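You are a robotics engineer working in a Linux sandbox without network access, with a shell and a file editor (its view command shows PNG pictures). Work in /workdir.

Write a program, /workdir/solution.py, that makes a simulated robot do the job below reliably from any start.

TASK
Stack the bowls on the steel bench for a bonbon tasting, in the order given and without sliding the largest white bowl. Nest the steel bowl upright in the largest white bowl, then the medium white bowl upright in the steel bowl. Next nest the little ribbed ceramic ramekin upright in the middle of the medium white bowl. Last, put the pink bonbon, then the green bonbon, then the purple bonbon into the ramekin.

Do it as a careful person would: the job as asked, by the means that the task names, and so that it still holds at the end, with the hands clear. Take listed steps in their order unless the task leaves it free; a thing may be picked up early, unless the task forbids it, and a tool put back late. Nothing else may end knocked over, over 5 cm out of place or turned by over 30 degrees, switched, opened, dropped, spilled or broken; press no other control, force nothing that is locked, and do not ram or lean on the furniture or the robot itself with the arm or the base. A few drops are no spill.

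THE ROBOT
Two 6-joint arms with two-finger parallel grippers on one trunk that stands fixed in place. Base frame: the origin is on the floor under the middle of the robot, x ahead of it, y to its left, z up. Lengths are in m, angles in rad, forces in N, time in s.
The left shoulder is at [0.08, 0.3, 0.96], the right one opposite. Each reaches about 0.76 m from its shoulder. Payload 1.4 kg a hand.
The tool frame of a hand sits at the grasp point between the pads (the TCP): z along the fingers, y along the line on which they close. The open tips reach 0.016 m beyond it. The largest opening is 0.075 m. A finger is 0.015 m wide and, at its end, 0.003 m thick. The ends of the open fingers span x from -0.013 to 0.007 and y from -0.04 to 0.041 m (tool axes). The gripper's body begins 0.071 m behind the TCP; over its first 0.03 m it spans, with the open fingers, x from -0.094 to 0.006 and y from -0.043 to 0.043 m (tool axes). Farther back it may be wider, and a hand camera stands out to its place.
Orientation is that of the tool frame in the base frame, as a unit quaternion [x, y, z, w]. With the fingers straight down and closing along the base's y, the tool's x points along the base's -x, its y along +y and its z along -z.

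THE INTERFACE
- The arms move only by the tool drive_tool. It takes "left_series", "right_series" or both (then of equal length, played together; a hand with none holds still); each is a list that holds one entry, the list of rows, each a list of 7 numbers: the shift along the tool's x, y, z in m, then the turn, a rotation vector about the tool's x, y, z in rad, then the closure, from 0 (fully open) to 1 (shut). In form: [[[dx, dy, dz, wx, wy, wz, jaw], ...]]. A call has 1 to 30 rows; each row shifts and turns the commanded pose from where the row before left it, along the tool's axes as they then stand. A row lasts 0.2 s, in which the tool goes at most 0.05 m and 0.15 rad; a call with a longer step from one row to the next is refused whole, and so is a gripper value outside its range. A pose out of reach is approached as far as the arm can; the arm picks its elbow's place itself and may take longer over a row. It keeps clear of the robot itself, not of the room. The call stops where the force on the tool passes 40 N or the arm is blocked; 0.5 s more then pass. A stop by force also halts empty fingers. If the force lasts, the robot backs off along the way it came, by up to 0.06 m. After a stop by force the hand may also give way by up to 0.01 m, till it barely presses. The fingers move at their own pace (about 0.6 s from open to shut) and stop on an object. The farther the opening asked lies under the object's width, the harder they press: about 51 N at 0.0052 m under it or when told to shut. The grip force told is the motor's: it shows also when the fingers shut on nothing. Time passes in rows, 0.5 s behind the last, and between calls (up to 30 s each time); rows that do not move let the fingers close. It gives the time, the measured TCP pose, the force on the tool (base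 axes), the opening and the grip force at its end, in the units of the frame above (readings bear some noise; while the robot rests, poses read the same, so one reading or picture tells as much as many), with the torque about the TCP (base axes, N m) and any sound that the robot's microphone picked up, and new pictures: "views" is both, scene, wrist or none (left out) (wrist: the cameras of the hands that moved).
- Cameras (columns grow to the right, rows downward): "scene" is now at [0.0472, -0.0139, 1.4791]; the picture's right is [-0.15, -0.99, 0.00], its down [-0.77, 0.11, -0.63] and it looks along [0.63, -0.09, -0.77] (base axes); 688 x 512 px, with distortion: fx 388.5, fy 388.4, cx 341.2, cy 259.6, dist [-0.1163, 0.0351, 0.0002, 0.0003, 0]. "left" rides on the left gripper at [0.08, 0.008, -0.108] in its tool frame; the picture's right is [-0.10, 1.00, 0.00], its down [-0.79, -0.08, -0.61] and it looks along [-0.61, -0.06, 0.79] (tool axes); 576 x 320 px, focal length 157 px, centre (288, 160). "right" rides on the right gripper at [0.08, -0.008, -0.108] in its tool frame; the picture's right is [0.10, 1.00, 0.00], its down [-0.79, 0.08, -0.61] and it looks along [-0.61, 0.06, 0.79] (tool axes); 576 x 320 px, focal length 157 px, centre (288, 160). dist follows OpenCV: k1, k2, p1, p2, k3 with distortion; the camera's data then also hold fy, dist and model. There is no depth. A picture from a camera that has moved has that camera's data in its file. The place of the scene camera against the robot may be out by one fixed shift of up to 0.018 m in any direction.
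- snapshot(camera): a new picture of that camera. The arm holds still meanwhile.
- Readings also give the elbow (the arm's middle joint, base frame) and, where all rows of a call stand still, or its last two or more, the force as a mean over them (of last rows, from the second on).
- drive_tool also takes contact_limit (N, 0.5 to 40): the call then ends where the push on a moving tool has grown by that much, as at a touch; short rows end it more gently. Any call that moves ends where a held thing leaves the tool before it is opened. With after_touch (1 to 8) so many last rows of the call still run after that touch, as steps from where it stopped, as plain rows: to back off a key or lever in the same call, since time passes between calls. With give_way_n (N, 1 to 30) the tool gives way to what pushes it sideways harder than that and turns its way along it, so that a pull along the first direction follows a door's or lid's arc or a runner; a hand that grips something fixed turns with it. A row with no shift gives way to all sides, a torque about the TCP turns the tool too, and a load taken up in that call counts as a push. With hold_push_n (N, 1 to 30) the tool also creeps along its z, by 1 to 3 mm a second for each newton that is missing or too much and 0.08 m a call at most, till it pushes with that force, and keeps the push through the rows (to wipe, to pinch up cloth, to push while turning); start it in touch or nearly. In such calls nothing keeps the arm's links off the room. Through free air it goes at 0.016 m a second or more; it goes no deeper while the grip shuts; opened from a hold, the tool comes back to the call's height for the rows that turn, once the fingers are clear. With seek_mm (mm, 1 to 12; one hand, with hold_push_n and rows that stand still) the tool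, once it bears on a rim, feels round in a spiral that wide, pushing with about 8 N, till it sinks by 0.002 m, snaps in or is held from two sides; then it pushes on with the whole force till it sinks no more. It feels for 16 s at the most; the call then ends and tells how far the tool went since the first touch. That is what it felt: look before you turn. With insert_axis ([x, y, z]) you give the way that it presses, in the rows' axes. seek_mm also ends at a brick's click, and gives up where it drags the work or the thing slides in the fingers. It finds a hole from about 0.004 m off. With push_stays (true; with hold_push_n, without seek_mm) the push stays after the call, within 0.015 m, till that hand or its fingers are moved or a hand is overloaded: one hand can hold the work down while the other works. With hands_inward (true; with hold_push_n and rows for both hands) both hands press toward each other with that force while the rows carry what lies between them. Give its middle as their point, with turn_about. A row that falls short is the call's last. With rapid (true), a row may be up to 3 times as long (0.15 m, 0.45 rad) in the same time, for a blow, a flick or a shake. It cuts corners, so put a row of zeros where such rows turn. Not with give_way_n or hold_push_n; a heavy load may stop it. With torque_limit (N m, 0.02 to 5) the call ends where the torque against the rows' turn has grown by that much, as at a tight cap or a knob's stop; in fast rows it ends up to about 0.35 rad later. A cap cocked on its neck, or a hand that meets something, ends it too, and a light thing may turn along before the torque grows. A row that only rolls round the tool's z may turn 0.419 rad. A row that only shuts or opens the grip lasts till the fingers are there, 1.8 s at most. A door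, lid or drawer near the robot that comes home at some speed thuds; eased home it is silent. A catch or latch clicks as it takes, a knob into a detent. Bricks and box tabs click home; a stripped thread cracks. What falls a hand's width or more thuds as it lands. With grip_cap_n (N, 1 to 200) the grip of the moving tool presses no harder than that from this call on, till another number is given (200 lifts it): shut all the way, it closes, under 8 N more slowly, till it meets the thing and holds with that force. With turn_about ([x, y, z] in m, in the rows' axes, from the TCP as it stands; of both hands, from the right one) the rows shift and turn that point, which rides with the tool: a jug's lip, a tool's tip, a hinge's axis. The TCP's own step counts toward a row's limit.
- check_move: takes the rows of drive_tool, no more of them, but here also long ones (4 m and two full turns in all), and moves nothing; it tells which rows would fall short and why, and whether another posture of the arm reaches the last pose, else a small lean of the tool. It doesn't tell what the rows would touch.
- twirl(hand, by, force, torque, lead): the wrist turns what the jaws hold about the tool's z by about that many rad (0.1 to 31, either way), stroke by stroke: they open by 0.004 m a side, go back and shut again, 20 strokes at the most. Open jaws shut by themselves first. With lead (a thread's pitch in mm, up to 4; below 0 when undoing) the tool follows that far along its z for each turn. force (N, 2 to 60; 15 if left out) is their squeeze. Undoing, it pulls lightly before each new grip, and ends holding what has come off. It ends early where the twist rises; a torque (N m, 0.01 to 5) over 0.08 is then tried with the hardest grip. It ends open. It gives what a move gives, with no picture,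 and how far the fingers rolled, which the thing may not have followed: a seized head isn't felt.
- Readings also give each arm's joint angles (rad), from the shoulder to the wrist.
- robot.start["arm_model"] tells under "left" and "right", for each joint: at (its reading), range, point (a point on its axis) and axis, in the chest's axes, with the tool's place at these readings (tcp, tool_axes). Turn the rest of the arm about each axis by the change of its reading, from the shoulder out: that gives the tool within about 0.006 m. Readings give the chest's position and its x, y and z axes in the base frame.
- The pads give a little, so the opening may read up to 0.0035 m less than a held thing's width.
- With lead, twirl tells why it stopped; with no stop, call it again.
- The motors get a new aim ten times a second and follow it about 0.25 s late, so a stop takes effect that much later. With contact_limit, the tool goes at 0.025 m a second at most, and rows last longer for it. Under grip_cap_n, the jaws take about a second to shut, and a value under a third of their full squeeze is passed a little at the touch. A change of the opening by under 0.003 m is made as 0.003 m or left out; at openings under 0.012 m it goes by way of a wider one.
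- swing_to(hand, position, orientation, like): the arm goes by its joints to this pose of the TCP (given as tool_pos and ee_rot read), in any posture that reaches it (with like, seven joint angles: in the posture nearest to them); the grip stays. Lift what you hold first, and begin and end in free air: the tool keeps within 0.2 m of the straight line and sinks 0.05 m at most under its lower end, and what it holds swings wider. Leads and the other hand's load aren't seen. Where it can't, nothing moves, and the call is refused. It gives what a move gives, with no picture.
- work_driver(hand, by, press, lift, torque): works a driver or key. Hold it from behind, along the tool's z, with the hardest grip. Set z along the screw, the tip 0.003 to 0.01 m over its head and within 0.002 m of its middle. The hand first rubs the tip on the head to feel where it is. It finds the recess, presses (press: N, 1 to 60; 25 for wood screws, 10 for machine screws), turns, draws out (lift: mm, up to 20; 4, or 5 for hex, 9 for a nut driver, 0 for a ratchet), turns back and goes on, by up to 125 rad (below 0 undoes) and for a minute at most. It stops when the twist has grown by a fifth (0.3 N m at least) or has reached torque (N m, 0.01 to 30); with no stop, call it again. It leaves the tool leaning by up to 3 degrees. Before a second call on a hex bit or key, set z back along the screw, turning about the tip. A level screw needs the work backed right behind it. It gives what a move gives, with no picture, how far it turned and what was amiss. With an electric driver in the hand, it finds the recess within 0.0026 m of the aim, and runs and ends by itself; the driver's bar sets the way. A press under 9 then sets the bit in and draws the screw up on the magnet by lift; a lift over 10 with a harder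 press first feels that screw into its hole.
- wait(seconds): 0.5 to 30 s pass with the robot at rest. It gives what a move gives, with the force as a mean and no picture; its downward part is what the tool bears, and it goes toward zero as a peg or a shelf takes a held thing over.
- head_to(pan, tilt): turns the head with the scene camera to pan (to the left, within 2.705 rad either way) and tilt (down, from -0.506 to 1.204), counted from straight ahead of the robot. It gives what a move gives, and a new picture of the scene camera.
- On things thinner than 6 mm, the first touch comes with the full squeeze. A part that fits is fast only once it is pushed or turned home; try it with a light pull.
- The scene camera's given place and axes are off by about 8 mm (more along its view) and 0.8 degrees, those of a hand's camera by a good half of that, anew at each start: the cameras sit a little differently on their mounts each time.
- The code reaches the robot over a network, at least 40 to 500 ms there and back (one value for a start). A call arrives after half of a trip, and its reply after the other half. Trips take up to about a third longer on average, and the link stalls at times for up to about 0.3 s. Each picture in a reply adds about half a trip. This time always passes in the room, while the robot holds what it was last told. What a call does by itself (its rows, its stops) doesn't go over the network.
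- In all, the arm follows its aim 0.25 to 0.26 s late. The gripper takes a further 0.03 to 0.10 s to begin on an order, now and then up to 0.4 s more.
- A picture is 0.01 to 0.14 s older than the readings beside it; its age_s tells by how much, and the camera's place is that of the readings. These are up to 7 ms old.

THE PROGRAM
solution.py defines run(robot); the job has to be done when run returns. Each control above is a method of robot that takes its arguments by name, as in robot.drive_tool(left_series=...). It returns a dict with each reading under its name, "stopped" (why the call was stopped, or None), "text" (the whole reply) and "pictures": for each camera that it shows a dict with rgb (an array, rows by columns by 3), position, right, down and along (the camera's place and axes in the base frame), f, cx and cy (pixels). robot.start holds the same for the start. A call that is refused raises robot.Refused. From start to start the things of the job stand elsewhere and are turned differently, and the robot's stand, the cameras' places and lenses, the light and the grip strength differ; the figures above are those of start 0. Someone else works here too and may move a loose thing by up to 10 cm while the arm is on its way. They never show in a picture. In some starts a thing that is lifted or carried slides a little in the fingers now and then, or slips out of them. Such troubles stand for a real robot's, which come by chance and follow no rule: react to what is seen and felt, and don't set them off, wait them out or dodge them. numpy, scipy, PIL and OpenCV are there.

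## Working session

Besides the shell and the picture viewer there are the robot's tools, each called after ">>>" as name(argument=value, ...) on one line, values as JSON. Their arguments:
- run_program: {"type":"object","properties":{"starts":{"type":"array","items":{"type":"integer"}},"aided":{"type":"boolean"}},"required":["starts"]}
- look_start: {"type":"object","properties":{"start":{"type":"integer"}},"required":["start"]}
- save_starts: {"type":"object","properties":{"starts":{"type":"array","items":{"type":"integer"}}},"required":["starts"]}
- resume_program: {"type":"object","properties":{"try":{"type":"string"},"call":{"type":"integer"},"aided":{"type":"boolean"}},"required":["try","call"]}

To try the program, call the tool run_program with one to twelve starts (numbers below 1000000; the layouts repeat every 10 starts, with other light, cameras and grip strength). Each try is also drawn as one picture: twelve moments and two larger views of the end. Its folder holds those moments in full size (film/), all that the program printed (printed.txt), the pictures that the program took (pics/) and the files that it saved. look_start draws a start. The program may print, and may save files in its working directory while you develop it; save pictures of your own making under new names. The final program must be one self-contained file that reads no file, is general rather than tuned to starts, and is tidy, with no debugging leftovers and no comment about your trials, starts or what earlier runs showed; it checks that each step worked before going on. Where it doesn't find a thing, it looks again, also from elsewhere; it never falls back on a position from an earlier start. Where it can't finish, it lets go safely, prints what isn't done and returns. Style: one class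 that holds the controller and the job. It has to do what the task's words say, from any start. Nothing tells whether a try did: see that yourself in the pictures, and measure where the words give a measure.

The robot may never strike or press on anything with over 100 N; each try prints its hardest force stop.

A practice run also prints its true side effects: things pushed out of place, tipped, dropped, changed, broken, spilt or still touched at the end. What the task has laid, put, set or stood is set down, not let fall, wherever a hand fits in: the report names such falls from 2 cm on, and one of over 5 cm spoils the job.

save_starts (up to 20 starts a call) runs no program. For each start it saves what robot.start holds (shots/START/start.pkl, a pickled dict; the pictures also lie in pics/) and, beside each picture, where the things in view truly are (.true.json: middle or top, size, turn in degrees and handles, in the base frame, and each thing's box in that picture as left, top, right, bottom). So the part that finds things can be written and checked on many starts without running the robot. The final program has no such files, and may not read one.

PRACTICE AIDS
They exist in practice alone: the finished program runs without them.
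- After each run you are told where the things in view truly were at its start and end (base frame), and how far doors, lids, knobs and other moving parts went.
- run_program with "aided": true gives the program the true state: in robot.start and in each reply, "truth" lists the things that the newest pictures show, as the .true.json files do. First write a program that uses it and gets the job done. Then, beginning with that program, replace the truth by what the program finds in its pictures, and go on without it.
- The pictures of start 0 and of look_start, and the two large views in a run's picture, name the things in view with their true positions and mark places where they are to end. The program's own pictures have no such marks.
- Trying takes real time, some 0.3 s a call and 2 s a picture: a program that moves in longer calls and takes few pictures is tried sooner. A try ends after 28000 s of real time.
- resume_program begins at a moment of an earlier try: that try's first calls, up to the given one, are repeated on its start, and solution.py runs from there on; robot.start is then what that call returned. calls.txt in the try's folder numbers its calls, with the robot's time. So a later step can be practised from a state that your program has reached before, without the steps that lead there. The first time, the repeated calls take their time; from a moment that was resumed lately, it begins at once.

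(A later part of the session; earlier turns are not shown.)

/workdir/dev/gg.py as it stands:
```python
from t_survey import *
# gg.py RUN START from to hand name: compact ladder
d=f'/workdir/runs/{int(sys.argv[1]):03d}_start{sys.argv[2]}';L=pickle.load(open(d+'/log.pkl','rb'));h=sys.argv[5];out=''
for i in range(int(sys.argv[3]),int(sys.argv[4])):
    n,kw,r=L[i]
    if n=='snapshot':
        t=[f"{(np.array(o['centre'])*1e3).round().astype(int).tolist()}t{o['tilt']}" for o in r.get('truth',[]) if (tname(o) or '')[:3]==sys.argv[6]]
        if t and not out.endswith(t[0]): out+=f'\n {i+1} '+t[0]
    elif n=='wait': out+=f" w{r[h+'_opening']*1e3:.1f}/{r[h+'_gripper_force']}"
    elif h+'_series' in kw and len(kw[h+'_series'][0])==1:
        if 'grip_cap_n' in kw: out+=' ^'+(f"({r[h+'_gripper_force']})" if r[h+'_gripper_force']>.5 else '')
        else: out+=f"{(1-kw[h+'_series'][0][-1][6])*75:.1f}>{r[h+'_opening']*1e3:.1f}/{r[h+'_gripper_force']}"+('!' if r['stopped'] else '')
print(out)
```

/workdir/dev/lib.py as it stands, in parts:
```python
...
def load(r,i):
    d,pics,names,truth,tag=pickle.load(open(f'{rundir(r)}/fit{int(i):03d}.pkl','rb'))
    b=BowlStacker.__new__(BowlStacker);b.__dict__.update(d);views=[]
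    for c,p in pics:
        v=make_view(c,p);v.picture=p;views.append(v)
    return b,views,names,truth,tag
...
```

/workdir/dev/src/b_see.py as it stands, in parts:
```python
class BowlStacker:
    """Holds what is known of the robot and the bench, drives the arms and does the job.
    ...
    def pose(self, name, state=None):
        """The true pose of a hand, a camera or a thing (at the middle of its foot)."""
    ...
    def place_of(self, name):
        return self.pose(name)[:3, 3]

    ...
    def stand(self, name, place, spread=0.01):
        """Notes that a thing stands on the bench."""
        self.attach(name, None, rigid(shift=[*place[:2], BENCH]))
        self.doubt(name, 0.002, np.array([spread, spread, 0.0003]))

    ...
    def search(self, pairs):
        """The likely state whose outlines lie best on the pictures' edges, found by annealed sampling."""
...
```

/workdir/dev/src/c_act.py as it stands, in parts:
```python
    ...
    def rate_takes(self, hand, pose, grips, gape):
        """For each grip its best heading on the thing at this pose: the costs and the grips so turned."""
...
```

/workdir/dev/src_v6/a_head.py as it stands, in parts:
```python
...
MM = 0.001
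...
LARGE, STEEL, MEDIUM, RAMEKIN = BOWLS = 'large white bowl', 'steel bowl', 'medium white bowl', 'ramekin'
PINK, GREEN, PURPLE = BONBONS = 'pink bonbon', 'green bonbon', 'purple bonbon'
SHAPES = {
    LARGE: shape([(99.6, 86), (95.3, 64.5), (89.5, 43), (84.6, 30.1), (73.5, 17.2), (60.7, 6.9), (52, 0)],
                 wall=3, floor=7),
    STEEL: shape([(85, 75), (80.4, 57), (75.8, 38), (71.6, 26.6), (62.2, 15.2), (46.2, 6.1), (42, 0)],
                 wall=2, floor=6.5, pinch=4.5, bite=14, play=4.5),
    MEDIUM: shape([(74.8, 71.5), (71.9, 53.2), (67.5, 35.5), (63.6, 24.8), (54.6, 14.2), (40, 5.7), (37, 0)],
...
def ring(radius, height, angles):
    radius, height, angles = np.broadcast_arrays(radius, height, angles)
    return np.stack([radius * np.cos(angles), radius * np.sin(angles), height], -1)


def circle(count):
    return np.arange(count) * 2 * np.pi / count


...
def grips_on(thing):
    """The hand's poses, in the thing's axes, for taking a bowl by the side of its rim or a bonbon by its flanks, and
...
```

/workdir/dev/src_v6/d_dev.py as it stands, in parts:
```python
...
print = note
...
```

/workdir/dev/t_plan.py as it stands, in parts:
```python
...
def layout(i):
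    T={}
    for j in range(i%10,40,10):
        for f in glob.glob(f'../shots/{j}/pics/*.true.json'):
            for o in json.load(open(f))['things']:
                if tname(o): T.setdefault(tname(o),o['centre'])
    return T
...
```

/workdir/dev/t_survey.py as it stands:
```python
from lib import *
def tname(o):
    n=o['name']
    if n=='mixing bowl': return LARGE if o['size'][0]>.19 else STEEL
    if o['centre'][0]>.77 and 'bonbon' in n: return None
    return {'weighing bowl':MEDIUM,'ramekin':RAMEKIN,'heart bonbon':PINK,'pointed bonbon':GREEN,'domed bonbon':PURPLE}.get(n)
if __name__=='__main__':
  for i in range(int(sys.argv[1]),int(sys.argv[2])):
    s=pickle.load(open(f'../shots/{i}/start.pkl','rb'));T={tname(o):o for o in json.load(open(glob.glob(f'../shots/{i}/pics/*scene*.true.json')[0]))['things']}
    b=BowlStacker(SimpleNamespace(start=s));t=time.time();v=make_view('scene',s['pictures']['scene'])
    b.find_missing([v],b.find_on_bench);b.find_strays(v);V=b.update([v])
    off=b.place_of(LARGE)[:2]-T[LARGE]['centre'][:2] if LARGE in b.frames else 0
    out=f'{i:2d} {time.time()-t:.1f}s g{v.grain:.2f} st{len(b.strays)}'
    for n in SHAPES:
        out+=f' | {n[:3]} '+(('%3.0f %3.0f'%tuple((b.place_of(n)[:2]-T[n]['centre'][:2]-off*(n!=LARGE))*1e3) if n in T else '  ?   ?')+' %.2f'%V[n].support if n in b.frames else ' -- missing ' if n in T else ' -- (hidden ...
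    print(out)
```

```bash
cd /workdir/dev; grep -n "TAKE.*purple\|CLOSED" ../runs/034_start33/dev.txt | tail -20 | cut -d: -f2 | cut -c1-90 | paste - - | sed 's/  */ /g'; python gg.py 34 33 320 372 right pur; python gg.py 34 33 372 460 left pur;  python gg.py 34 33 460 790 right pur
```

```text
[308 447s] TAKE right purple bonbon pitch 40 gape 0.046 aim 0.0	[322 467s] CLOSED IN along -1.4 side -0.6 up -0.3
[350 508s] TAKE left purple bonbon pitch 24 gape 0.046 aim 2.0	[366 532s] CLOSED IN along 1.4 side 1.3 up 0.8
[388 563s] TAKE left purple bonbon pitch 24 gape 0.046 aim 0.0	[402 586s] CLOSED IN along -1.2 side 0.5 up 0.6
[430 625s] TAKE right purple bonbon pitch 40 gape 0.046 aim 4.0	[444 651s] CLOSED IN along 1.3 side -0.5 up -0.2
[474 694s] TAKE right purple bonbon pitch 40 gape 0.046 aim 2.0	[494 724s] CLOSED IN along -1.2 side -0.5 up 1.1
[524 767s] TAKE right purple bonbon pitch 40 gape 0.046 aim 0.0	[539 793s] CLOSED IN along 1.1 side -1.5 up -0.5
[569 838s] TAKE right purple bonbon pitch 40 gape 0.046 aim -2.0	[585 866s] CLOSED IN along 0.5 side -1.2 up -0.4
[615 909s] TAKE right purple bonbon pitch 40 gape 0.046 aim 0.0	[631 938s] CLOSED IN along 1.0 side -1.7 up 0.1
[691 1015s] TAKE right purple bonbon pitch 40 gape 0.046 aim -2.0	[705 1041s] CLOSED IN along -1.7 side -0.6 up -0.1
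[745 1095s] TAKE right purple bonbon pitch 40 gape 0.046 aim 0.0	[768 1129s] CLOSED IN along -1.1 side 0.6 up 0.3

 321 [518, 139, 909]t0 ^31.5>31.5/0.3 ^31.1>31.5/0.1 ^30.8>30.4/0.1 ^29.9>29.7/0.0 ^29.2>29.7/0.2 ^28.9>28.7/1.3 w28.7/0.8 ^28.4>28.7/0.1 ^28.1>26.6/0.0 ^26.1>24.8/0.046.0>45.8/0.050.8>50.8/0.0
 350 [521, 138, 909]t0
 ^27.8>27.6/0.9 ^27.4>27.3/0.0 ^26.8>26.2/0.1 ^25.7>25.9/1.046.0>45.8/0.050.8>50.8/0.0
 388 [518, 139, 909]t0 ^
 392 [518, 139, 909]t0 ^31.5>30.8/0.4 ^30.4>30.8/0.0 ^30.1>29.7/0.6 ^29.4>29.7/0.5 ^29.1>29.0/2.7 w28.7/1.3 w28.3/0.0 w28.3/0.0 w28.3/0.2 w28.3/0.0 w28.3/0.1 w28.3/0.0 w28.3/0.0 w28.3/0.133.3>33.6/0.1
 430 [515, 136, 909]t0
 ^25.7>25.2/0.1 ^24.7>24.1/0.3 ^23.7>23.4/0.646.0>46.2/0.151.2>51.4/0.1
 474 [514, 134, 909]t0 ^
 478 [514, 134, 909]t0 ^31.5>32.2/0.0 ^31.2>31.1/0.1 ^30.6>29.4/0.1 ^28.9>29.4/0.0 ^28.6>27.3/0.5 ^26.9>26.6/0.5 ^26.2>25.5/0.1 ^25.0>24.5/0.2 ^24.1>22.7/0.0 ^22.2>22.7/0.1 ^21.9>20.6/0.046.0>45.8/0.150.8>50.8/0.1
 524 [509, 128, 909]t0 ^
 528 [509, 128, 909]t0 ^31.5>32.5/1.5 w29.7/0.0 ^29.2>29.7/0.0 ^28.9>28.7/0.5 ^28.3>27.6/0.0 ^27.1>26.9/1.2 w26.9/1.3 w26.9/0.0 w26.9/0.2 w26.9/0.1 w26.9/0.0 w26.9/0.1 w26.9/0.0 w26.9/0.0 w26.9/0.031.9>31.8/0.1
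 569 [508, 125, 909]t0 ^
 573 [508, 125, 909]t0 ^31.5>29.7/0.0 ^29.2>28.7/0.0 ^28.2>28.0/0.5 ^27.6>26.9/0.0 ^26.4>24.8/0.1 ^24.3>23.8/0.0 ^23.3>22.0/0.4 ^21.6>21.3/1.8 w21.0/0.0 ^20.5>18.9/0.1 ^18.4>17.1/1.046.0>45.8/0.150.8>51.1/0.1
 615 [515, 137, 909]t0 ^
 619 [515, 137, 909]t0 ^31.5>31.5/0.6 ^31.2>31.5/0.1 ^30.9>30.8/0.8 ^30.5>30.8/0.1 ^30.2>30.8/0.0 ^29.9>29.7/0.1 ^29.2>29.7/0.0 ^28.9>28.7/0.3 ^28.3>28.7/0.0 ^28.0>27.6/0.8 ^27.3>27.6/0.0 ^27.0>26.9/0.2 ^26.5>26.9/0.1 ^26.2>25.9/0.6 ^25.6>24.8/0.1 ^24.3>22.0/0.4 ^21.6>22.0/0.1 ^21.3>21.0/0.1 ^20.5>21.0/0.1 ^20.2>19.9/1.3 w19.9/0.0 ^19.4>19.2/0.2 ^18.8>19.2/0.1 ^18.5>17.1/0.1 ^16.6>16.1/0.0 ^15.6>14.0/0.146.0>46.2/0.051.2>51.1/0.1
 691 [508, 124, 909]t0 ^
 695 [508, 124, 909]t0 ^31.5>31.1/0.0 ^30.6>30.1/0.1 ^29.6>28.0/0.0 ^27.5>26.2/0.0 ^25.7>26.2/0.0 ^25.4>25.5/0.3 ^25.1>25.5/0.1 ^24.8>24.5/0.4 ^24.1>23.4/0.0 ^22.9>21.3/0.0 ^20.8>19.6/1.0 ^19.4>18.5/0.1 ^18.0>17.8/0.0 ^17.3>16.8/0.2 ^16.4>15.7/0.0 ^15.2>14.7/0.146.0>45.8/0.250.8>50.8/0.1
 745 [515, 135, 909]t0 ^
 749 [515, 135, 909]t0 ^31.5>29.7/0.0 ^29.2>29.0/0.5 ^28.6>29.0/0.2 ^28.3>27.6/2.7 w27.6/2.4
 781 [510, 139, 928]t0
 784 [567, -50, 990]t6
 789 [571, -59, 986]t7
```

```bash
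cd /workdir/dev; cat src/x_exp10.py | head -70; grep -h "^TRY\|TRY" ../runs/033_start13/dev.txt | head -12 | cut -c1-220
```

```text
class Exp(Dev):
    def update(s, views, hands=()): return BowlStacker.update(s, views, hands)
    def fit(s, views, names):
        r = super().fit(views, [n for n in names if n not in BOWLS[1:] or not s.only])
        for n in s.known(names): r.setdefault(n, SimpleNamespace(cameras=set(), missed=False, gone=False, support=0, weight=0))
        return r
    only = False; rec = None
    def read(s, reply):
        super().read(reply)
        if s.rec is not None and (s.arms[s.h].squeeze > 0.6 or reply['stopped']): s.rec.append(f'{(1 - s.arms[s.h].closure) * 75:.1f}>{s.arms[s.h].opening * 1e3:.1f}/{s.arms[s.h].squeeze:.1f}' + '!' * bool(reply['stopped']))
    def series(s, hand, name, count, pitch):
        arm = s.arms[hand]; s.tag = name; s.h = hand
        for p in np.radians(np.arange(pitch, 50, 3)):
            cos, sin = np.cos(p), np.sin(p); x, z = -sin * Z - cos * Y, -cos * Z + sin * Y
            g = from_axes(x, np.cross(z, x), z, 3 * MM * Z) @ rigid(shift=-CORNER)
            c, g = s.rate_takes(hand, s.pose(name), g[None], 0.046); g = g[0]
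            if c[0] < 2.5: break
        if not c[0] < 5: return
        if not arm.calibrated: s.only = False; s.calibrate(hand); s.only = True
        s.park(OTHER[hand])
        s.set_jaws(hand, 0.046, grip_cap_n=2)
        s.travel(hand, backed_off(s.pose(name) @ g, 0.05)); s.look(hand, name)
        a = unit(g[:3, 2] * [1, 1, 0])
        for k in range(count):
            s.move(hand, backed_off(s.pose(name) @ g, 0.03), 1, 0.015); s.look(hand, None)
            if s.place_of(name)[0] < 0.508 or s.gap_around(s.place_of(name), name) < 0.012: break
            t0 = np.array(s.robot.truth[name]['centre'])
            s.touch_down(hand, rigid(shift=a * s.rng.uniform(-.005, -.001)) @ s.pose(name) @ g)
            s.update([s.snapshot('scene'), s.snapshot(hand)])
            m = (s.place_of(hand) - (s.pose(name) @ g)[:3, 3]) * 1e3
            s.rec = []; n0 = len(s.robot.log); ok = s.pinch(hand, *((0.0245, 0.033) if name == PINK else (0.0255, 0.0302))); out = ' '.join(s.rec); s.rec = None; n = len(s.robot.log) - n0; F = ''
            if ok:
                p0 = s.pose(hand); up = raised(p0, 0.018); w = rigid(shift=0.006 * Z) @ turned(up, s.rng.normal(size=3) * [.08, .08, .2], up[:3, 3])
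                for goal, pace in (up, 0.01), (rigid(shift=-0.01 * a) @ raised(w, 0.07), 0.025), (w, 0.025), (raised(up, 0.07), 0.025), (up, 0.025):
                    try: s.move(hand, goal, 0, pace)
                    except RuntimeError: F += ' STOP'
                    F += f' {arm.squeeze:.1f}'
                    if arm.squeeze < 0.3: break
                else:
                    s.read(s.robot.wait(seconds=20)); F += f' {arm.squeeze:.1f}'
                    s.snapshot(hand); F += f' z{s.robot.truth[name]["centre"][2] * 1e3:.0f}t{s.robot.truth[name]["tilt"]}'
                    s.attempt(lambda: s.move(hand, raised(p0, 0.002), 1))
            s.let_go(hand, 0.04); s.set_jaws(hand, 0.046); s.snapshot(hand); t1 = np.array(s.robot.truth[name]['centre'])
            note('TRY', name[:3], hand[0], f'{np.degrees(p):.0f}', f'{m @ a:.1f} {m[2]:.1f} {int(ok)} d{(t1 - t0) @ a * 1e3:.0f} n{n} :', out, '|', F)
            s.doubt(name, 0, np.array([0.004, 0.004, 0]))
            if s.robot.truth[name]['tilt'] > 20: break
        s.set_jaws(hand, 0.046); s.move(hand, backed_off(s.pose(hand), 0.05), 0, 0.02); s.doubt(name, 0, np.array([0.006, 0.006, 0]))
    def work(s):
        s.rng = np.random.default_rng(int(s.robot.start['pictures']['scene']['rgb'].sum()))
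        s.clear_view(); s.survey()
        for hand, name, pitch, n in ('left', PURPLE, 32, 5), ('left', GREEN, 41, 5), ('right', PINK, 46, 4):
            try:
                s.only = True
                if name not in s.frames: s.withdraw(); s.only = False; s.survey(); s.only = True
                if name not in s.frames: continue
                s.series(hand, name, n, pitch)
            except (RuntimeError, s.robot.Refused) as e:
                note('ERR', e); s.rec = None; s.attempt(lambda: s.set_jaws(hand, 0.044)); s.attempt(s.withdraw)
        s.withdraw()
Dev = Exp
TRY pur l 32 -3.2 0.9 1 d-0 n10 : 39.2>39.0/1.2 30.2>36.5/2.5 30.2>29.3/0.8 29.0>28.3/0.7 27.7>27.0/2.6 27.7>27.0/3.4 |  3.3 2.7 3.2 3.2 3.4 2.8 z922t0
TRY pur l 32 -2.4 0.4 1 d-1 n10 : 39.2>38.2/5.5 30.2>38.0/4.1 28.2>27.8/0.8 27.5>27.0/2.3 27.5>27.0/2.5 |  2.5 2.1 2.2 3.4 2.2 2.6 z924t0
TRY pur l 32 -3.7 -0.1 1 d-2 n7 : 27.5>27.5/1.6 27.5>27.2/1.3 |  1.2 1.1 1.3 1.3 0.8 1.5 z926t1
TRY pur l 32 -0.7 -0.7 1 d3 n7 : 27.6>27.5/1.9 27.6>27.5/1.8 |  2.1 1.4 1.7 1.3 1.4 2.0 z931t1
TRY pur l 32 -3.7 -1.6 0 d2 n8 :  | 
TRY gre l 41 -2.8 -1.2 1 d1 n9 : 29.4>29.7/1.0 29.1>29.0/2.1! 29.1>29.0/1.3 |  1.5 2.3 1.9 2.0 1.6 1.6 z931t0
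TRY gre l 41 -3.1 -2.3 1 d1 n3 : 30.2>28.5/1.4 30.2>28.5/1.3 |  0.5 0.4 1.5 1.4 1.3 0.6 z928t1
TRY gre l 41 -4.1 -1.2 0 d3 n18 : 27.7>27.2/0.9 27.0>27.5/1.1 25.7>25.5/0.9 | 
TRY gre l 41 -2.4 -1.5 1 d-0 n16 : 28.4>28.5/1.5 28.4>28.5/0.7 28.1>28.0/2.4 28.1>28.0/1.8 |  1.8 1.6 1.2 1.6 1.6 1.9 z929t0
TRY gre l 41 -0.2 -2.1 1 d2 n9 : 29.9>29.3/1.0 29.1>29.5/1.1 28.8>28.8/1.7 28.8>28.8/1.4 |  2.0 1.7 1.7 2.0 1.7 1.8 z931t0
TRY pin r 46 -0.3 1.4 1 d1 n23 : 28.7>28.5/0.9 28.0>28.0/2.5 28.0>28.0/1.8 |  2.2 2.3 2.0 1.8 2.2 2.2 z926t1
TRY pin r 46 -1.3 -0.4 1 d1 n13 : 28.4>28.5/1.5! 28.4>28.3/1.8 |  2.1 1.5 1.3 1.5 1.4 1.5 z926t0
```

```bash
cd /workdir/dev; cat > win.py <<'E'
import re,glob,sys,collections
rows=collections.defaultdict(list)
for d in sorted(glob.glob('/workdir/runs/03[23]_start*')):
    for l in open(d+'/dev.txt'):
        if m:=re.match(r'TRY (\S+) (.) (\d+) (\S+) (\S+) (\d) d(\S+)',l): rows[m[1]].append((float(m[4]),int(m[6]),int(m[3]),float(m[5]),float(m[7]),d[-2:]))
AIM={'pin':2,'gre':3,'pur':2.3}
for d in sorted(glob.glob('/workdir/runs/034_start*')):
    cur=None
    for l in open(d+'/dev.txt'):
        if m:=re.search(r'TAKE (.)\S+ (pin|gre|pur).* pitch (\d+).* aim (\S+)',l): cur=[m[2],int(m[3]),float(m[4])]
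        elif 'TAKE' in l: cur=None
        elif cur and (m:=re.search(r'CLOSED IN along (\S+) side (\S+) up (\S+)',l)): cur+=[float(m[1]),float(m[3])]
        elif cur and (m:=re.search(r'PINCHED (\S+)',l)): rows[cur[0]].append((cur[2]+cur[3]-AIM[cur[0]],int(m[1]=='True'),cur[1],cur[4],0,d[-2:]));cur=None
for n,r in rows.items():
    print(n)
    for lo in range(-9,4):
        s=[x for x in r if lo<=x[0]<lo+1]
        if s: print(f' {lo:3d}..  {sum(x[1] for x in s)}/{len(s)}  ',' '.join(f"{'+' if x[1] else '-'}{x[2]}"+('' if x[1] else f'(u{x[3]:.0f}d{x[4]:.0f}s{x[5]})') for x in sorted(s,key=lambda x:x[2])))
E
python win.py
```

```text
pur
  -7..  1/2   +32 -32(u-0d0s35)
  -6..  0/2   -32(u-1d0s35) -40(u-0d0s33)
  -5..  1/2   -32(u-2d2s11) +32
  -4..  11/14   +24 +32 +32 +32 +32 -32(u-2d2s13) +32 +32 +32 +36 -40(u-0d0s33) -40(u-0d0s33) +40 +48
  -3..  3/5   -32(u-2d1s11) +32 +32 -32(u-1d0s35) +47
  -2..  6/9   +28 -32(u2d0s37) +32 +36 +40 -40(u1d0s33) +40 -40(u0d0s33) +47
  -1..  7/8   +32 +32 +32 -32(u-1d0s35) +36 +44 +47 +47
   1..  2/3   -24(u1d0s33) +32 +47
   3..  0/1   -40(u-0d0s33)
gre
  -6..  2/2   +41 +48
  -5..  4/5   +41 -41(u-1d3s13) +41 +41 +41
  -4..  13/13   +41 +41 +41 +41 +41 +41 +41 +41 +44 +44 +44 +48 +48
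  -3..  11/12   +41 +41 +41 +41 +41 +41 +41 -41(u0d-2s27) +44 +44 +44 +48
  -2..  6/6   +41 +41 +44 +44 +44 +48
  -1..  1/1   +41
pin
  -6..  2/2   +46 +46
  -5..  1/1   +46
  -4..  3/3   +46 +46 +48
  -3..  5/5   +46 +46 +46 +46 +48
  -2..  10/11   +46 +46 +46 +46 +46 +46 +48 +48 -48(u-4d0s36) +48 +48
  -1..  8/9   +46 +46 +46 +46 +46 +48 +48 +48 -48(u-1d0s36)
```

```bash
cd /workdir/dev; cat t_plan.py | head -40; cat crop.py | head -30; cat t_survey.py | head -30
```

```text
from t_survey import *
def layout(i):
    T={}
    for j in range(i%10,40,10):
        for f in glob.glob(f'../shots/{j}/pics/*.true.json'):
            for o in json.load(open(f))['things']:
                if tname(o): T.setdefault(tname(o),o['centre'])
    return T
if __name__=='__main__':
  for i in map(int,sys.argv[1:]):
    s=pickle.load(open(f'../shots/{i}/start.pkl','rb'));T=layout(i)
    b=BowlStacker(SimpleNamespace(start=s));print('LAYOUT',i,' '.join(f'{k[:3]} {v[0]:.2f},{v[1]:.2f}' for k,v in T.items()))
    for n in T: b.stand(n,np.array(T[n]));b.footprints+=list(b.place_of(n)+ring(SHAPES[n].foot,0,circle(12)))
    for n,tg in STEPS.items():
        if n not in T: b.nest(n,tg,ZERO,0.001);continue
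        while b.frames[n].parent!=tg:
            t=time.time()
            try: h,g,gape,goal=b.plan(n)
            except RuntimeError as e: print(e);b.nest(n,tg,ZERO,0.001);break
            t=time.time()-t
            P=b.pose(n)@g;ct=b.rate_takes(h,b.pose(n),g[None],gape)[0][0];b.attach(n,h,np.eye(4));c,r=b.rate_lays(h,n,goal,g[None]);r=r[0];Q=rigid(shift=b.seat(goal))@r@g
            pit=lambda P:np.degrees(np.arccos(-P[2,2]))
            print(f' {n[:6]:6} {h:5} {goal if not isinstance(goal,str) else ""} take c{ct:.1f} pitch {pit(P):.0f} g{gape*1e3:.0f} | lay c{c[0]:.1f} pitch {pit(Q):.0f} tilt {np.degrees(np.arccos(min(r[2,2],1))):.0f} off {(r[:3,3]*1e3).round(0)} {t:.1f}s')
            if isinstance(goal,str): b.nest(n,tg,r[:3,3]*(n in BONBONS),0.001)
            else: b.stand(n,goal);b.passed_on.add(n)
from lib import *
# crop.py RUNDIR-substring FIT...  : magnified crops round the stack
def load2(d,i):
    dd,pics,names,truth,tag=pickle.load(open(f'{d}/fit{int(i):03d}.pkl','rb'))
    b=BowlStacker.__new__(BowlStacker);b.__dict__.update(dd);views=[]
    for c,p in pics:
        v=make_view(c,p);v.picture=p;views.append(v)
    return b,views,names,truth,tag
if __name__=='__main__':
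  rows=[]
  for a in sys.argv[1:]:
    d,i=a.split(':');d=glob.glob(f'/workdir/runs/*{d}')[0]
    b,views,names,truth,tag=load2(d,i)
    row=[]
    for v in views:
        k=6 if v.camera=='scene' else 3
        im=draw(b,v,[n for n in names if n in b.frames and n in BONBONS],k)
        c=b.project(v,LARGE,np.array([[0,0,.05]]),b.state)[0]*k
        im=cv2.copyMakeBorder(im,400,400,400,400,0);x,y=(np.clip(c,0,v.size*k)+400).astype(int)
        im=im[y-180:y+180,x-210:x+210]
        row.append(im if v.camera=='scene' else im[::-1,::-1])
    rows+=row
  rows+=[rows[0]*0]*(-len(rows)%4)
  cv2.imwrite('/tmp/a.png',np.vstack([np.hstack(rows[i:i+4]) for i in range(0,len(rows),4)]))
from lib import *
def tname(o):
    n=o['name']
    if n=='mixing bowl': return LARGE if o['size'][0]>.19 else STEEL
    if o['centre'][0]>.77 and 'bonbon' in n: return None
    return {'weighing bowl':MEDIUM,'ramekin':RAMEKIN,'heart bonbon':PINK,'pointed bonbon':GREEN,'domed bonbon':PURPLE}.get(n)
if __name__=='__main__':
  for i in range(int(sys.argv[1]),int(sys.argv[2])):
    s=pickle.load(open(f'../shots/{i}/start.pkl','rb'));T={tname(o):o for o in json.load(open(glob.glob(f'../shots/{i}/pics/*scene*.true.json')[0]))['things']}
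    b=BowlStacker(SimpleNamespace(start=s));t=time.time();v=make_view('scene',s['pictures']['scene'])
    b.find_missing([v],b.find_on_bench);b.find_strays(v);V=b.update([v])
    off=b.place_of(LARGE)[:2]-T[LARGE]['centre'][:2] if LARGE in b.frames else 0
    out=f'{i:2d} {time.time()-t:.1f}s g{v.grain:.2f} st{len(b.strays)}'
    for n in SHAPES:
        out+=f' | {n[:3]} '+(('%3.0f %3.0f'%tuple((b.place_of(n)[:2]-T[n]['centre'][:2]-off*(n!=LARGE))*1e3) if n in T else '  ?   ?')+' %.2f'%V[n].support if n in b.frames else ' -- missing ' if n in T else ' -- (hidden)')
    print(out)
```

```bash
cd /workdir/dev; cat > near.py <<'E'
from t_plan import *
i=6
s=pickle.load(open(f'../shots/{i}/start.pkl','rb'));T=layout(i)
b=BowlStacker(SimpleNamespace(start=s));b.stand(LARGE,np.array(T[LARGE]))
for aim in 2,-1.5:
  SHAPES[PINK].aim=aim*MM;grips,lean=grips_on(SHAPES[PINK])
  for bearing in -60,-93,-120,-150:
    out=f'aim {aim} bearing {bearing}:'
    for r in 112,115,118,121,124,127,130:
        b.stand(PINK,b.place_of(LARGE)+ring(r*MM,0,np.radians(bearing)))
        o=''
        for gape in .046,.037:
            c,g=b.rate_takes('right',b.pose(PINK),grips,gape);k=c.argmin()
            o+=f' {c[k]:.1f}p{np.degrees(np.arccos(-g[k][2,2])):.0f}h{np.degrees(np.arctan2(g[k][1,2],g[k][0,2])):.0f}' if np.isfinite(c[k]) else ' -'
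        out+=f' | {r}{o}'
    print(out)
E
python near.py
```

```text
aim 2 bearing -60: | 112 - - | 115 - - | 118 - - | 121 - - | 124 - - | 127 - - | 130 - -
aim 2 bearing -93: | 112 - - | 115 - - | 118 - 4.0p48h65 | 121 3.4p48h60 3.9p48h65 | 124 0.4p48h60 1.6p48h55 | 127 0.3p48h55 1.5p48h50 | 130 0.3p48h50 1.5p48h50
aim 2 bearing -120: | 112 3.2p48h60 3.2p48h60 | 115 0.2p48h60 1.4p48h60 | 118 0.2p48h60 1.4p48h60 | 121 0.2p48h60 1.4p48h65 | 124 0.2p48h60 1.4p48h60 | 127 0.2p48h60 1.4p48h60 | 130 0.2p48h60 1.4p48h60
aim 2 bearing -150: | 112 3.5p48h35 3.5p48h35 | 115 0.6p48h30 1.7p48h35 | 118 0.4p48h40 1.6p48h40 | 121 0.4p48h45 1.5p48h50 | 124 0.3p48h55 1.4p48h60 | 127 0.2p48h60 1.4p48h70 | 130 0.2p48h65 1.4p48h70
aim -1.5 bearing -60: | 112 - - | 115 - - | 118 - - | 121 - - | 124 - - | 127 - - | 130 - -
aim -1.5 bearing -93: | 112 - - | 115 - - | 118 - - | 121 - 4.1p48h65 | 124 3.5p48h60 3.5p48h60 | 127 0.5p48h60 1.7p48h60 | 130 0.4p48h55 1.6p48h50
aim -1.5 bearing -120: | 112 - - | 115 3.2p48h60 3.2p48h60 | 118 0.2p48h60 1.4p48h60 | 121 0.2p48h60 1.4p48h60 | 124 0.2p48h60 1.4p48h60 | 127 0.2p48h60 1.4p48h60 | 130 0.2p48h60 1.4p48h60
aim -1.5 bearing -150: | 112 - - | 115 3.5p48h35 3.5p48h35 | 118 0.6p48h30 1.8p48h30 | 121 0.4p48h40 1.6p48h40 | 124 0.4p48h45 1.5p48h50 | 127 0.3p48h55 1.4p48h60 | 130 0.2p48h60 1.4p48h70
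```

```bash
cd /workdir/dev; cat > ov2.py <<'E'
import pickle,glob,numpy as np,collections
rows=[]
for d in sorted(glob.glob('/workdir/runs/03[234]_start*')):
    L=pickle.load(open(d+'/log.pkl','rb'))
    for i in range(1,len(L)-3):
        n,kw,r=L[i];n0,kw0,r0=L[i-1]
        for h in 'left','right':
            k=h+'_series'
            if k in kw and k in kw0 and kw0.get('grip_cap_n')==2 and len(kw[k][0])==1 and 'grip_cap_n' not in kw:
                ask=(1-kw[k][0][0][6])*75;ask0=(1-kw0[k][0][0][6])*75
                w=[x[2] for x in L[i+1:i+3] if x[0]=='wait' and h+'_opening' in x[2]]
                rows.append((d[-11:],h,ask0,r0[h+'_opening']*1e3,ask,r[h+'_opening']*1e3,r[h+'_gripper_force'],r['time']-r0['time'],(w[0][h+'_opening']*1e3,w[0][h+'_gripper_force']) if w else None))
pickle.dump(rows,open('ov2.pkl','wb'))
free=[r for r in rows if r[6]<0.4 and r[4]>20]
print(len(rows),len(free))
e=np.array([r[4]-r[5] for r in free])
print(np.histogram(e,np.arange(-1,3.1,.25)))
by=collections.defaultdict(list)
for r in free: by[r[0],r[1]].append(r[4]-r[5])
for k,v in by.items():
    if len(v)>15: print(k,len(v),'mean %.2f max %.1f  >1: %.2f'%(np.mean(v),max(v),np.mean(np.array(v)>1)),'step %.2f'%min(x for x in np.diff(np.unique(np.round([r[5] for r in free if r[:2]==k],1))) if x>.15))
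E
python ov2.py
```

```text
1192 890
(array([  4,  38, 152,  73, 259, 195, 106,   7,  12,  15,  13,  10,   5,
         1,   0,   0]), array([-1.  , -0.75, -0.5 , -0.25,  0.  ,  0.25,  0.5 ,  0.75,  1.  ,
        1.25,  1.5 ,  1.75,  2.  ,  2.25,  2.5 ,  2.75,  3.  ]))
('032_start11', 'right') 47 mean 0.09 max 0.5  >1: 0.00 step 0.20
('032_start12', 'left') 37 mean 0.18 max 0.6  >1: 0.00 step 0.20
('032_start12', 'right') 36 mean 0.25 max 0.6  >1: 0.00 step 0.20
('032_start13', 'left') 43 mean 0.00 max 0.6  >1: 0.00 step 0.20
('032_start13', 'right') 47 mean 0.21 max 0.5  >1: 0.00 step 0.20
('032_start14', 'left') 114 mean 0.15 max 0.7  >1: 0.00 step 0.20
('032_start14', 'right') 86 mean 0.13 max 0.7  >1: 0.00 step 0.20
('032_start18', 'left') 52 mean 0.08 max 0.6  >1: 0.00 step 0.30
('032_start18', 'right') 17 mean 0.02 max 0.4  >1: 0.00 step 0.30
('033_start11', 'left') 28 mean 0.18 max 1.8  >1: 0.07 step 0.20
('033_start11', 'right') 28 mean 0.14 max 1.6  >1: 0.07 step 0.20
('033_start13', 'left') 17 mean 0.01 max 1.7  >1: 0.06 step 0.20
('033_start13', 'right') 22 mean 0.07 max 2.0  >1: 0.14 step 0.20
('033_start14', 'left') 26 mean 0.07 max 1.9  >1: 0.12 step 0.20
('033_start14', 'right') 17 mean 0.16 max 1.5  >1: 0.12 step 0.20
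('033_start27', 'right') 29 mean 0.22 max 2.0  >1: 0.07 step 0.30
('034_start33', 'right') 61 mean 0.35 max 1.8  >1: 0.20 step 0.30
('034_start35', 'left') 39 mean 0.40 max 1.8  >1: 0.23 step 0.30
('034_start36', 'right') 24 mean 0.33 max 1.4  >1: 0.21 step 0.20
```

```bash
cd /workdir/dev; python - <<'E'
import pickle,numpy as np
rows=pickle.load(open('ov2.pkl','rb'))
for run in '032','033','034':
    R=[r for r in rows if r[0].startswith(run) and r[6]<0.5 and r[4]>20]
    print(run,'reopen',np.percentile([r[2]-r[4] for r in R],[0,50,100]).round(1),'dur',np.percentile([r[7] for r in R],[0,50,100]).round(1))
    for lo in np.arange(5,13,.25):
        S=[r for r in R if lo<=r[3]-r[4]<lo+.25]
        if len(S)>2: print('  dist',lo,len(S),'over mean %.2f max %.1f big %.2f'%(np.mean([r[4]-r[5] for r in S]),max(r[4]-r[5] for r in S),np.mean([r[4]-r[5]>.9 for r in S])))
R=[r for r in rows if r[0]=='034_start33' and r[1]=='right'][5:60]
print(' | '.join(f'{r[2]:.1f}>{r[3]:.1f} {r[4]:.1f}>{r[5]:.1f}{"*" if r[4]-r[5]>.9 else ""} {r[7]:.1f}' for r in R))
E
grep -n -A22 "def pinch" src_v5/c_act.py; grep -n -A16 "def pinch" src/x_exp9.py
```

```text
032 reopen [-20.4  -8.2  -5.8] dur [0.7 1.1 1.8]
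033 reopen [9. 9. 9.] dur [0.9 1.2 1.7]
  dist 6.75 4 over mean 1.98 max 2.1 big 1.00
  dist 7.0 4 over mean 1.85 max 1.9 big 1.00
  dist 7.25 11 over mean 0.93 max 1.7 big 0.64
  dist 7.5 3 over mean 0.83 max 2.0 big 0.67
  dist 8.25 15 over mean 0.51 max 0.7 big 0.00
  dist 8.5 40 over mean 0.39 max 0.7 big 0.00
  dist 8.75 19 over mean 0.21 max 1.2 big 0.11
  dist 9.0 27 over mean -0.17 max 0.8 big 0.00
  dist 9.25 55 over mean -0.25 max 0.7 big 0.00
  dist 9.5 11 over mean -0.47 max 0.7 big 0.00
  dist 9.75 6 over mean -0.05 max 2.0 big 0.17
034 reopen [9. 9. 9.] dur [0.9 1.2 1.8]
  dist 7.5 6 over mean 0.43 max 2.3 big 0.50
  dist 7.75 8 over mean 1.20 max 1.9 big 0.62
  dist 8.25 30 over mean 0.93 max 1.8 big 0.43
  dist 8.5 55 over mean 0.58 max 1.6 big 0.22
  dist 8.75 28 over mean 0.54 max 1.4 big 0.36
  dist 9.0 34 over mean -0.13 max 0.8 big 0.00
  dist 9.25 54 over mean -0.25 max 2.3 big 0.02
  dist 9.5 9 over mean -0.22 max 0.6 big 0.00
40.5>40.3 31.5>31.5 1.1 | 40.1>40.6 31.1>31.5 1.0 | 39.8>39.5 30.8>30.4 1.3 | 38.9>38.5 29.9>29.7 1.1 | 38.2>38.5 29.2>29.7 1.0 | 37.9>37.4 28.9>28.7 1.3 | 37.4>37.8 28.4>28.7 1.0 | 37.1>36.7 28.1>26.6* 1.3 | 35.1>34.7 26.1>24.8* 1.3 | 40.5>39.9 31.5>30.8 1.3 | 39.3>38.8 30.3>29.7 1.1 | 38.2>37.8 29.2>29.0 1.3 | 37.5>37.8 28.5>29.0 1.2 | 37.2>37.1 28.2>28.0 1.3 | 36.5>36.0 27.5>27.3 1.2 | 35.8>36.0 26.8>26.9 1.1 | 35.4>35.0 26.4>26.2 1.3 | 34.7>34.3 25.7>25.2 1.0 | 33.7>33.3 24.7>24.1 1.3 | 32.7>32.2 23.7>23.4 1.3 | 40.5>39.2 31.5>32.2 1.1 | 40.2>40.3 31.2>31.1 1.1 | 39.6>39.2 30.6>29.4* 1.2 | 37.9>38.1 28.9>29.4 1.1 | 37.6>37.4 28.6>27.3* 1.3 | 35.9>36.4 26.9>26.6 1.4 | 35.2>35.7 26.2>25.5 1.3 | 34.0>33.6 25.0>24.5 1.3 | 33.1>32.5 24.1>22.7* 1.3 | 31.2>31.5 22.2>22.7 1.2 | 30.9>30.4 21.9>20.6* 1.3 | 40.5>39.5 31.5>32.5 1.5 |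 38.2>38.5 29.2>29.7 1.3 | 37.9>37.8 28.9>28.7 1.3 | 37.3>37.8 28.3>27.6 1.3 | 36.1>35.7 27.1>26.9 1.1 | 40.5>39.9 31.5>29.7* 1.3 | 38.2>37.8 29.2>28.7 1.1 | 37.2>36.7 28.2>28.0 1.1 | 36.6>36.7 27.6>26.9 1.3 | 35.4>35.0 26.4>24.8* 1.4 | 33.3>32.9 24.3>23.8 1.1 | 32.3>31.8 23.3>22.0* 1.3 | 30.6>31.1 21.6>21.3 1.3 | 29.5>29.0 20.5>18.9* 1.3 | 27.4>26.9 18.4>17.1* 1.3 | 40.5>40.3 31.5>31.5 1.1 | 40.2>40.3 31.2>31.5 1.2 | 39.9>39.5 30.9>30.8 1.3 | 39.5>39.5 30.5>30.8 1.1 | 39.2>39.5 30.2>30.8 1.1 | 38.9>38.8 29.9>29.7 1.3 | 38.2>38.5 29.2>29.7 1.1 | 37.9>37.8 28.9>28.7 1.2 | 37.3>37.4 28.3>28.7 1.1
369:    def pinch(self, hand, narrowest):
370-        """Closes on a bonbon anew and a little farther each time, until the grip is firm. At a touch the fingers may
371-        go 3 mm past their aim, so the aim stays close to the width last felt. Where they drag on the bench, the arm
372-        eases off."""
373-        arm, opening = self.arms[hand], 0.031
374-        while opening > narrowest:
375-            self.set_jaws(hand, opening, grip_cap_n=2)
376-            width = arm.opening + arm.squeeze / PAD_STIFFNESS
377-            if arm.opening > opening + 0.0015:
378-                self.ease(hand, arm.bias)
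379-            elif arm.squeeze > 2.2:
380-                return True
381-            opening = min(opening - 0.0003, width - 0.0014)
382-            self.set_jaws(hand, opening + 0.006)
383-        return False
384-
385-    def clamp(self, hand, width):
386-        """Shuts on a bowl's wall."""
387-        self.set_jaws(hand, 0)
388-        return self.holds(hand) and self.arms[hand].opening < width + 0.004
389-
390-    def take(self, hand, name, grip, gape):
391-        """Picks a thing up, and checks that it has come along. After each miss a bonbon is aimed at differently, and
```

```bash
cd /workdir/dev; cat > ov3.py <<'E'
import pickle,glob,numpy as np,sys
import matplotlib; matplotlib.use('Agg'); import matplotlib.pyplot as plt
fig,ax=plt.subplots(2,3,figsize=(16,9))
for c,run in enumerate(sys.argv[1:]):
  P=[]
  for d in sorted(glob.glob(f'/workdir/runs/{run}_start*')):
    L=pickle.load(open(d+'/log.pkl','rb'));cap={'left':200,'right':200}
    for i in range(1,len(L)):
        n,kw,r=L[i];n0,kw0,r0=L[i-1]
        for h in 'left','right':
            k=h+'_series'
            if k in kw: cap[h]=kw.get('grip_cap_n',cap[h])
            if k in kw and k in kw0 and len(kw[k][0])==1==len(kw0[k][0]) and cap[h]==2 and r[h+'_gripper_force']<.5 and r0[h+'_gripper_force']<.5:
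                P.append(((1-kw[k][0][0][6])*75,r0[h+'_opening']*1e3,r[h+'_opening']*1e3,r['time']-r0['time'],(1-kw0[k][0][0][6])*75))
  P=np.array(P);j=np.random.normal(size=(2,len(P)))*.03
  for row,s in (0,1),(1,-1):
    m=(s*(P[:,1]-P[:,0])>0)&(abs(P[:,1]-P[:,0])<13)
    ax[row,c].scatter((s*(P[:,1]-P[:,0])+j[0])[m],(s*(P[:,1]-P[:,2])+j[1])[m],c=P[m,3],s=9,cmap='jet',vmin=.7,vmax=1.5);ax[row,c].set_title(run+(' close' if s>0 else ' open'));ax[row,c].grid();ax[row,c].plot([4,12],[4,12],'k',lw=.5)
plt.tight_layout();plt.savefig('/tmp/a.png',dpi=80)
E
python ov3.py 032 033 034
```

```text
Traceback (most recent call last):
  File "/workdir/dev/ov3.py", line 2, in <module>
    import matplotlib; matplotlib.use('Agg'); import matplotlib.pyplot as plt
    ^^^^^^^^^^^^^^^^^
ModuleNotFoundError: No module named 'matplotlib'
```

View /tmp/a.png

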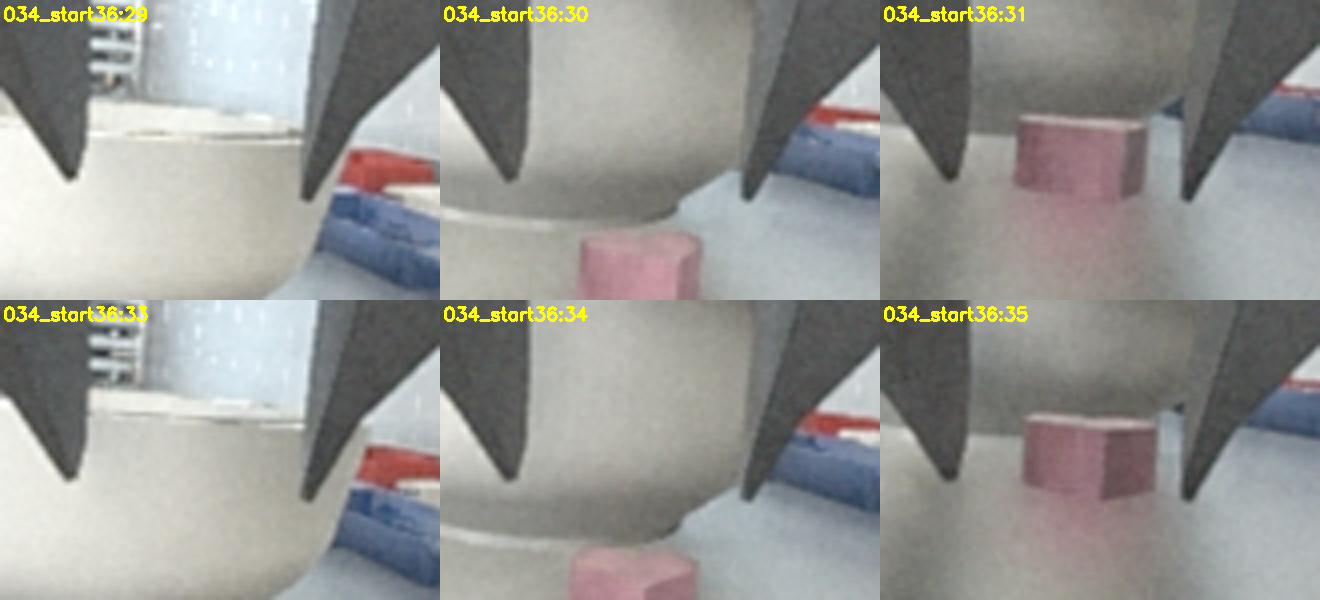

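```bash
cd /workdir/dev; cat > ov3.py <<'E'
import pickle,glob,numpy as np,sys,cv2
cols=[]
for c,run in enumerate(sys.argv[1:]):
  P=[]
  for d in sorted(glob.glob(f'/workdir/runs/{run}_start*')):
    L=pickle.load(open(d+'/log.pkl','rb'));cap={'left':200,'right':200}
    for i in range(1,len(L)):
        n,kw,r=L[i];n0,kw0,r0=L[i-1]
        for h in 'left','right':
            k=h+'_series'
            if k in kw: cap[h]=kw.get('grip_cap_n',cap[h])
            if k in kw and k in kw0 and len(kw[k][0])==1==len(kw0[k][0]) and cap[h]==2 and r[h+'_gripper_force']<.5 and r0[h+'_gripper_force']<.5:
                P.append(((1-kw[k][0][0][6])*75,r0[h+'_opening']*1e3,r[h+'_opening']*1e3,r['time']-r0['time'],(1-kw0[k][0][0][6])*75))
  P=np.array(P);j=np.random.normal(size=(2,len(P)))*.03;col=[]
  for s in 1,-1:
    im=np.full((400,400,3),255,np.uint8);f=lambda x,y:(int((x-3)*40),int(400-(y-3)*40))
    for g in range(4,13): cv2.line(im,f(g,3),f(g,13),(220,)*3);cv2.line(im,f(3,g),f(13,g),(220,)*3);cv2.putText(im,str(g),f(g,3.1),0,.4,0);cv2.putText(im,str(g),f(3,g),0,.4,0)
    cv2.line(im,f(3,3),f(13,13),0)
    for x,y,t in zip(s*(P[:,1]-P[:,0])+j[0],s*(P[:,1]-P[:,2])+j[1],P[:,3]):
        cv2.circle(im,f(x,y),2,(255,0,0) if t<1.05 else (0,160,0) if t<1.25 else (0,0,255),-1)
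    cv2.putText(im,run+(' close' if s>0 else ' open'),(40,20),0,.6,0);col.append(im)
  cols.append(np.vstack(col))
cv2.imwrite('/tmp/a.png',np.hstack(cols))
E
python ov3.py 032 033 034
```

```text
(no output)
```

View /tmp/a.png

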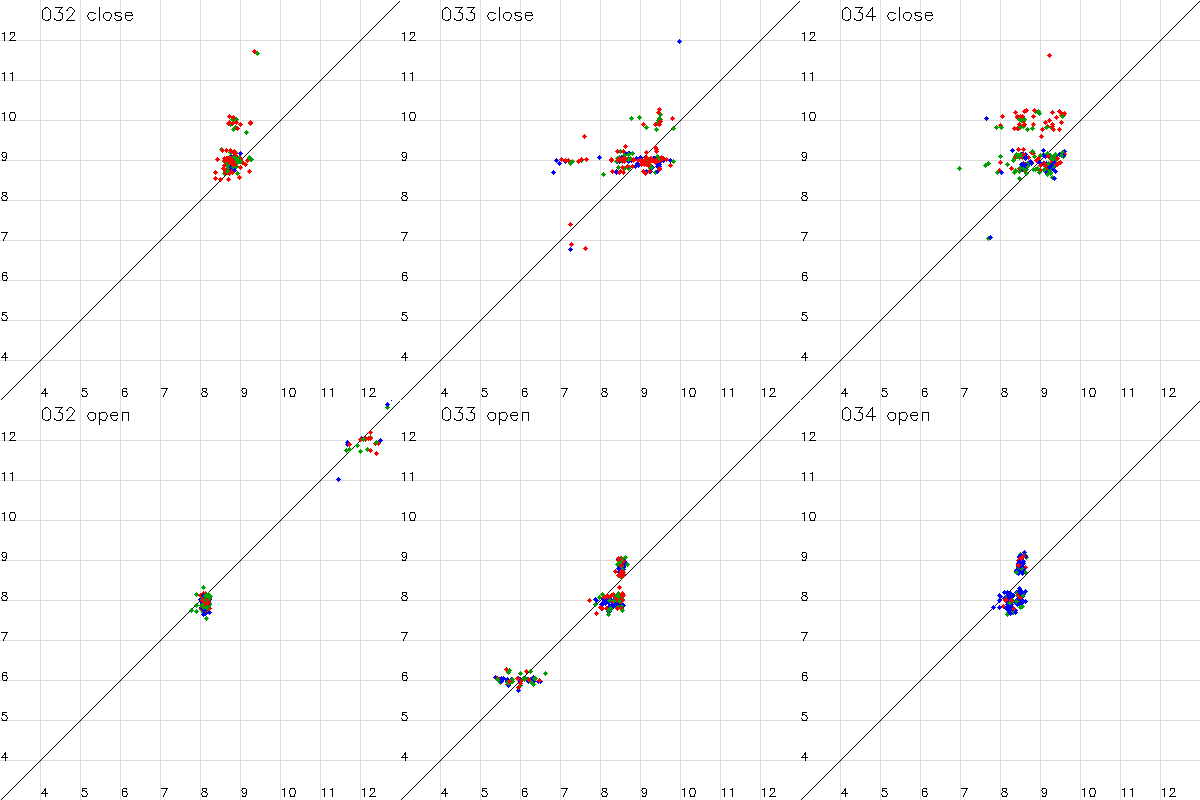

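```bash
cd /workdir/dev; cat > /workdir/solution.py <<'E'
import numpy as np, pickle
def run(robot):
    rng = np.random.default_rng(int(robot.start['pictures']['scene']['rgb'].sum())); out = []; H = 'left', 'right'
    def jaws(asks, rows=1, **o):
        r = robot.drive_tool(views='none', **{h + '_series': [[[0] * 6 + [float(1 - a / 75)]] * rows] for h, a in zip(H, asks)}, **o)
        return np.array([r[h + '_opening'] * 1e3 for h in H]), r['time']
    for k in range(330):
        cap = (2, 2, 2, 10, 200)[k % 5]
        a0 = rng.uniform(42, 48, 2)
        o0, t0 = jaws(a0, grip_cap_n=cap)
        a1 = o0 - rng.uniform(0.2, 13 if k % 2 else 7, 2)
        o1, t1 = jaws(a1)
        o2, t2 = jaws(a1, 2)
        out += [(cap, i, a0[i], o0[i], a1[i], o1[i], o2[i], t1 - t0) for i in (0, 1)]
        if k % 2 == 0: jaws([30, 30])
    pickle.dump(np.array(out), open('jaw.pkl', 'wb'))
E
```

```text
(no output)
```

>>> run_program(starts=[33,35], aided=true)

```text
start 33: the program ran to its end; ended at 1381 s after 1155 calls; force stops 0; side effects: none; picture: runs/035_start33/film.png
truly, at the start (base frame, m): mixing bowl middle [0.675, -0.392, 0.938], turned 83.0 degrees; mixing bowl middle [0.584, -0.062, 0.943], turned 102.0 degrees; weighing bowl middle [0.64, 0.16, 0.935], turned 0.0 degrees; ramekin middle [0.587, 0.397, 0.923], turned -20.0 degrees; heart bonbon middle [0.601, -0.262, 0.907], turned 163.0 degrees; pointed bonbon middle [0.599, 0.286, 0.912], turned 10.0 degrees; domed bonbon middle [0.518, 0.139, 0.909], turned 81.0 degrees; round bonbon middle [0.6, 0.48, 0.91], turned 0.0 degrees; domed bonbon middle [0.829, 0.385, 0.913], turned -100.0 degrees
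truly, at the end (base frame, m): mixing bowl middle [0.675, -0.392, 0.938], turned 83.0 degrees; mixing bowl middle [0.584, -0.062, 0.943], turned 102.0 degrees; weighing bowl middle [0.64, 0.16, 0.935], turned 0.0 degrees; ramekin middle [0.587, 0.397, 0.923], turned -20.0 degrees; heart bonbon middle [0.601, -0.262, 0.907], turned 163.0 degrees; pointed bonbon middle [0.599, 0.286, 0.912], turned 10.0 degrees; domed bonbon middle [0.518, 0.139, 0.909], turned 81.0 degrees; round bonbon middle [0.6, 0.48, 0.91], turned 0.0 degrees; domed bonbon middle [0.829, 0.385, 0.913], turned -100.0 degrees

start 35: the program ran to its end; ended at 1273 s after 1155 calls; force stops 0; side effects: none; picture: runs/035_start35/film.png
truly, at the start (base frame, m): mixing bowl middle [0.582, -0.401, 0.938], turned -88.0 degrees; mixing bowl middle [0.64, -0.11, 0.943], turned 0.0 degrees; weighing bowl middle [0.67, 0.11, 0.935], turned -167.0 degrees; ramekin middle [0.678, 0.277, 0.923], turned 56.0 degrees; heart bonbon middle [0.531, -0.272, 0.907], turned 165.0 degrees; domed bonbon middle [0.533, 0.119, 0.909], turned -101.0 degrees; round bonbon middle [0.6, 0.43, 0.91], turned 0.0 degrees; domed bonbon middle [0.829, 0.335, 0.913], turned -100.0 degrees; domed bonbon middle [0.828, 0.397, 0.913], turned -105.0 degrees
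truly, at the end (base frame, m): mixing bowl middle [0.582, -0.401, 0.938], turned -88.0 degrees; mixing bowl middle [0.64, -0.11, 0.943], turned 0.0 degrees; weighing bowl middle [0.67, 0.11, 0.935], turned -167.0 degrees; ramekin middle [0.678, 0.277, 0.923], turned 56.0 degrees; heart bonbon middle [0.531, -0.272, 0.907], turned 165.0 degrees; domed bonbon middle [0.533, 0.119, 0.909], turned -101.0 degrees; round bonbon middle [0.6, 0.43, 0.91], turned 0.0 degrees; domed bonbon middle [0.829, 0.335, 0.913], turned -100.0 degrees; domed bonbon middle [0.828, 0.397, 0.913], turned -105.0 degrees
```

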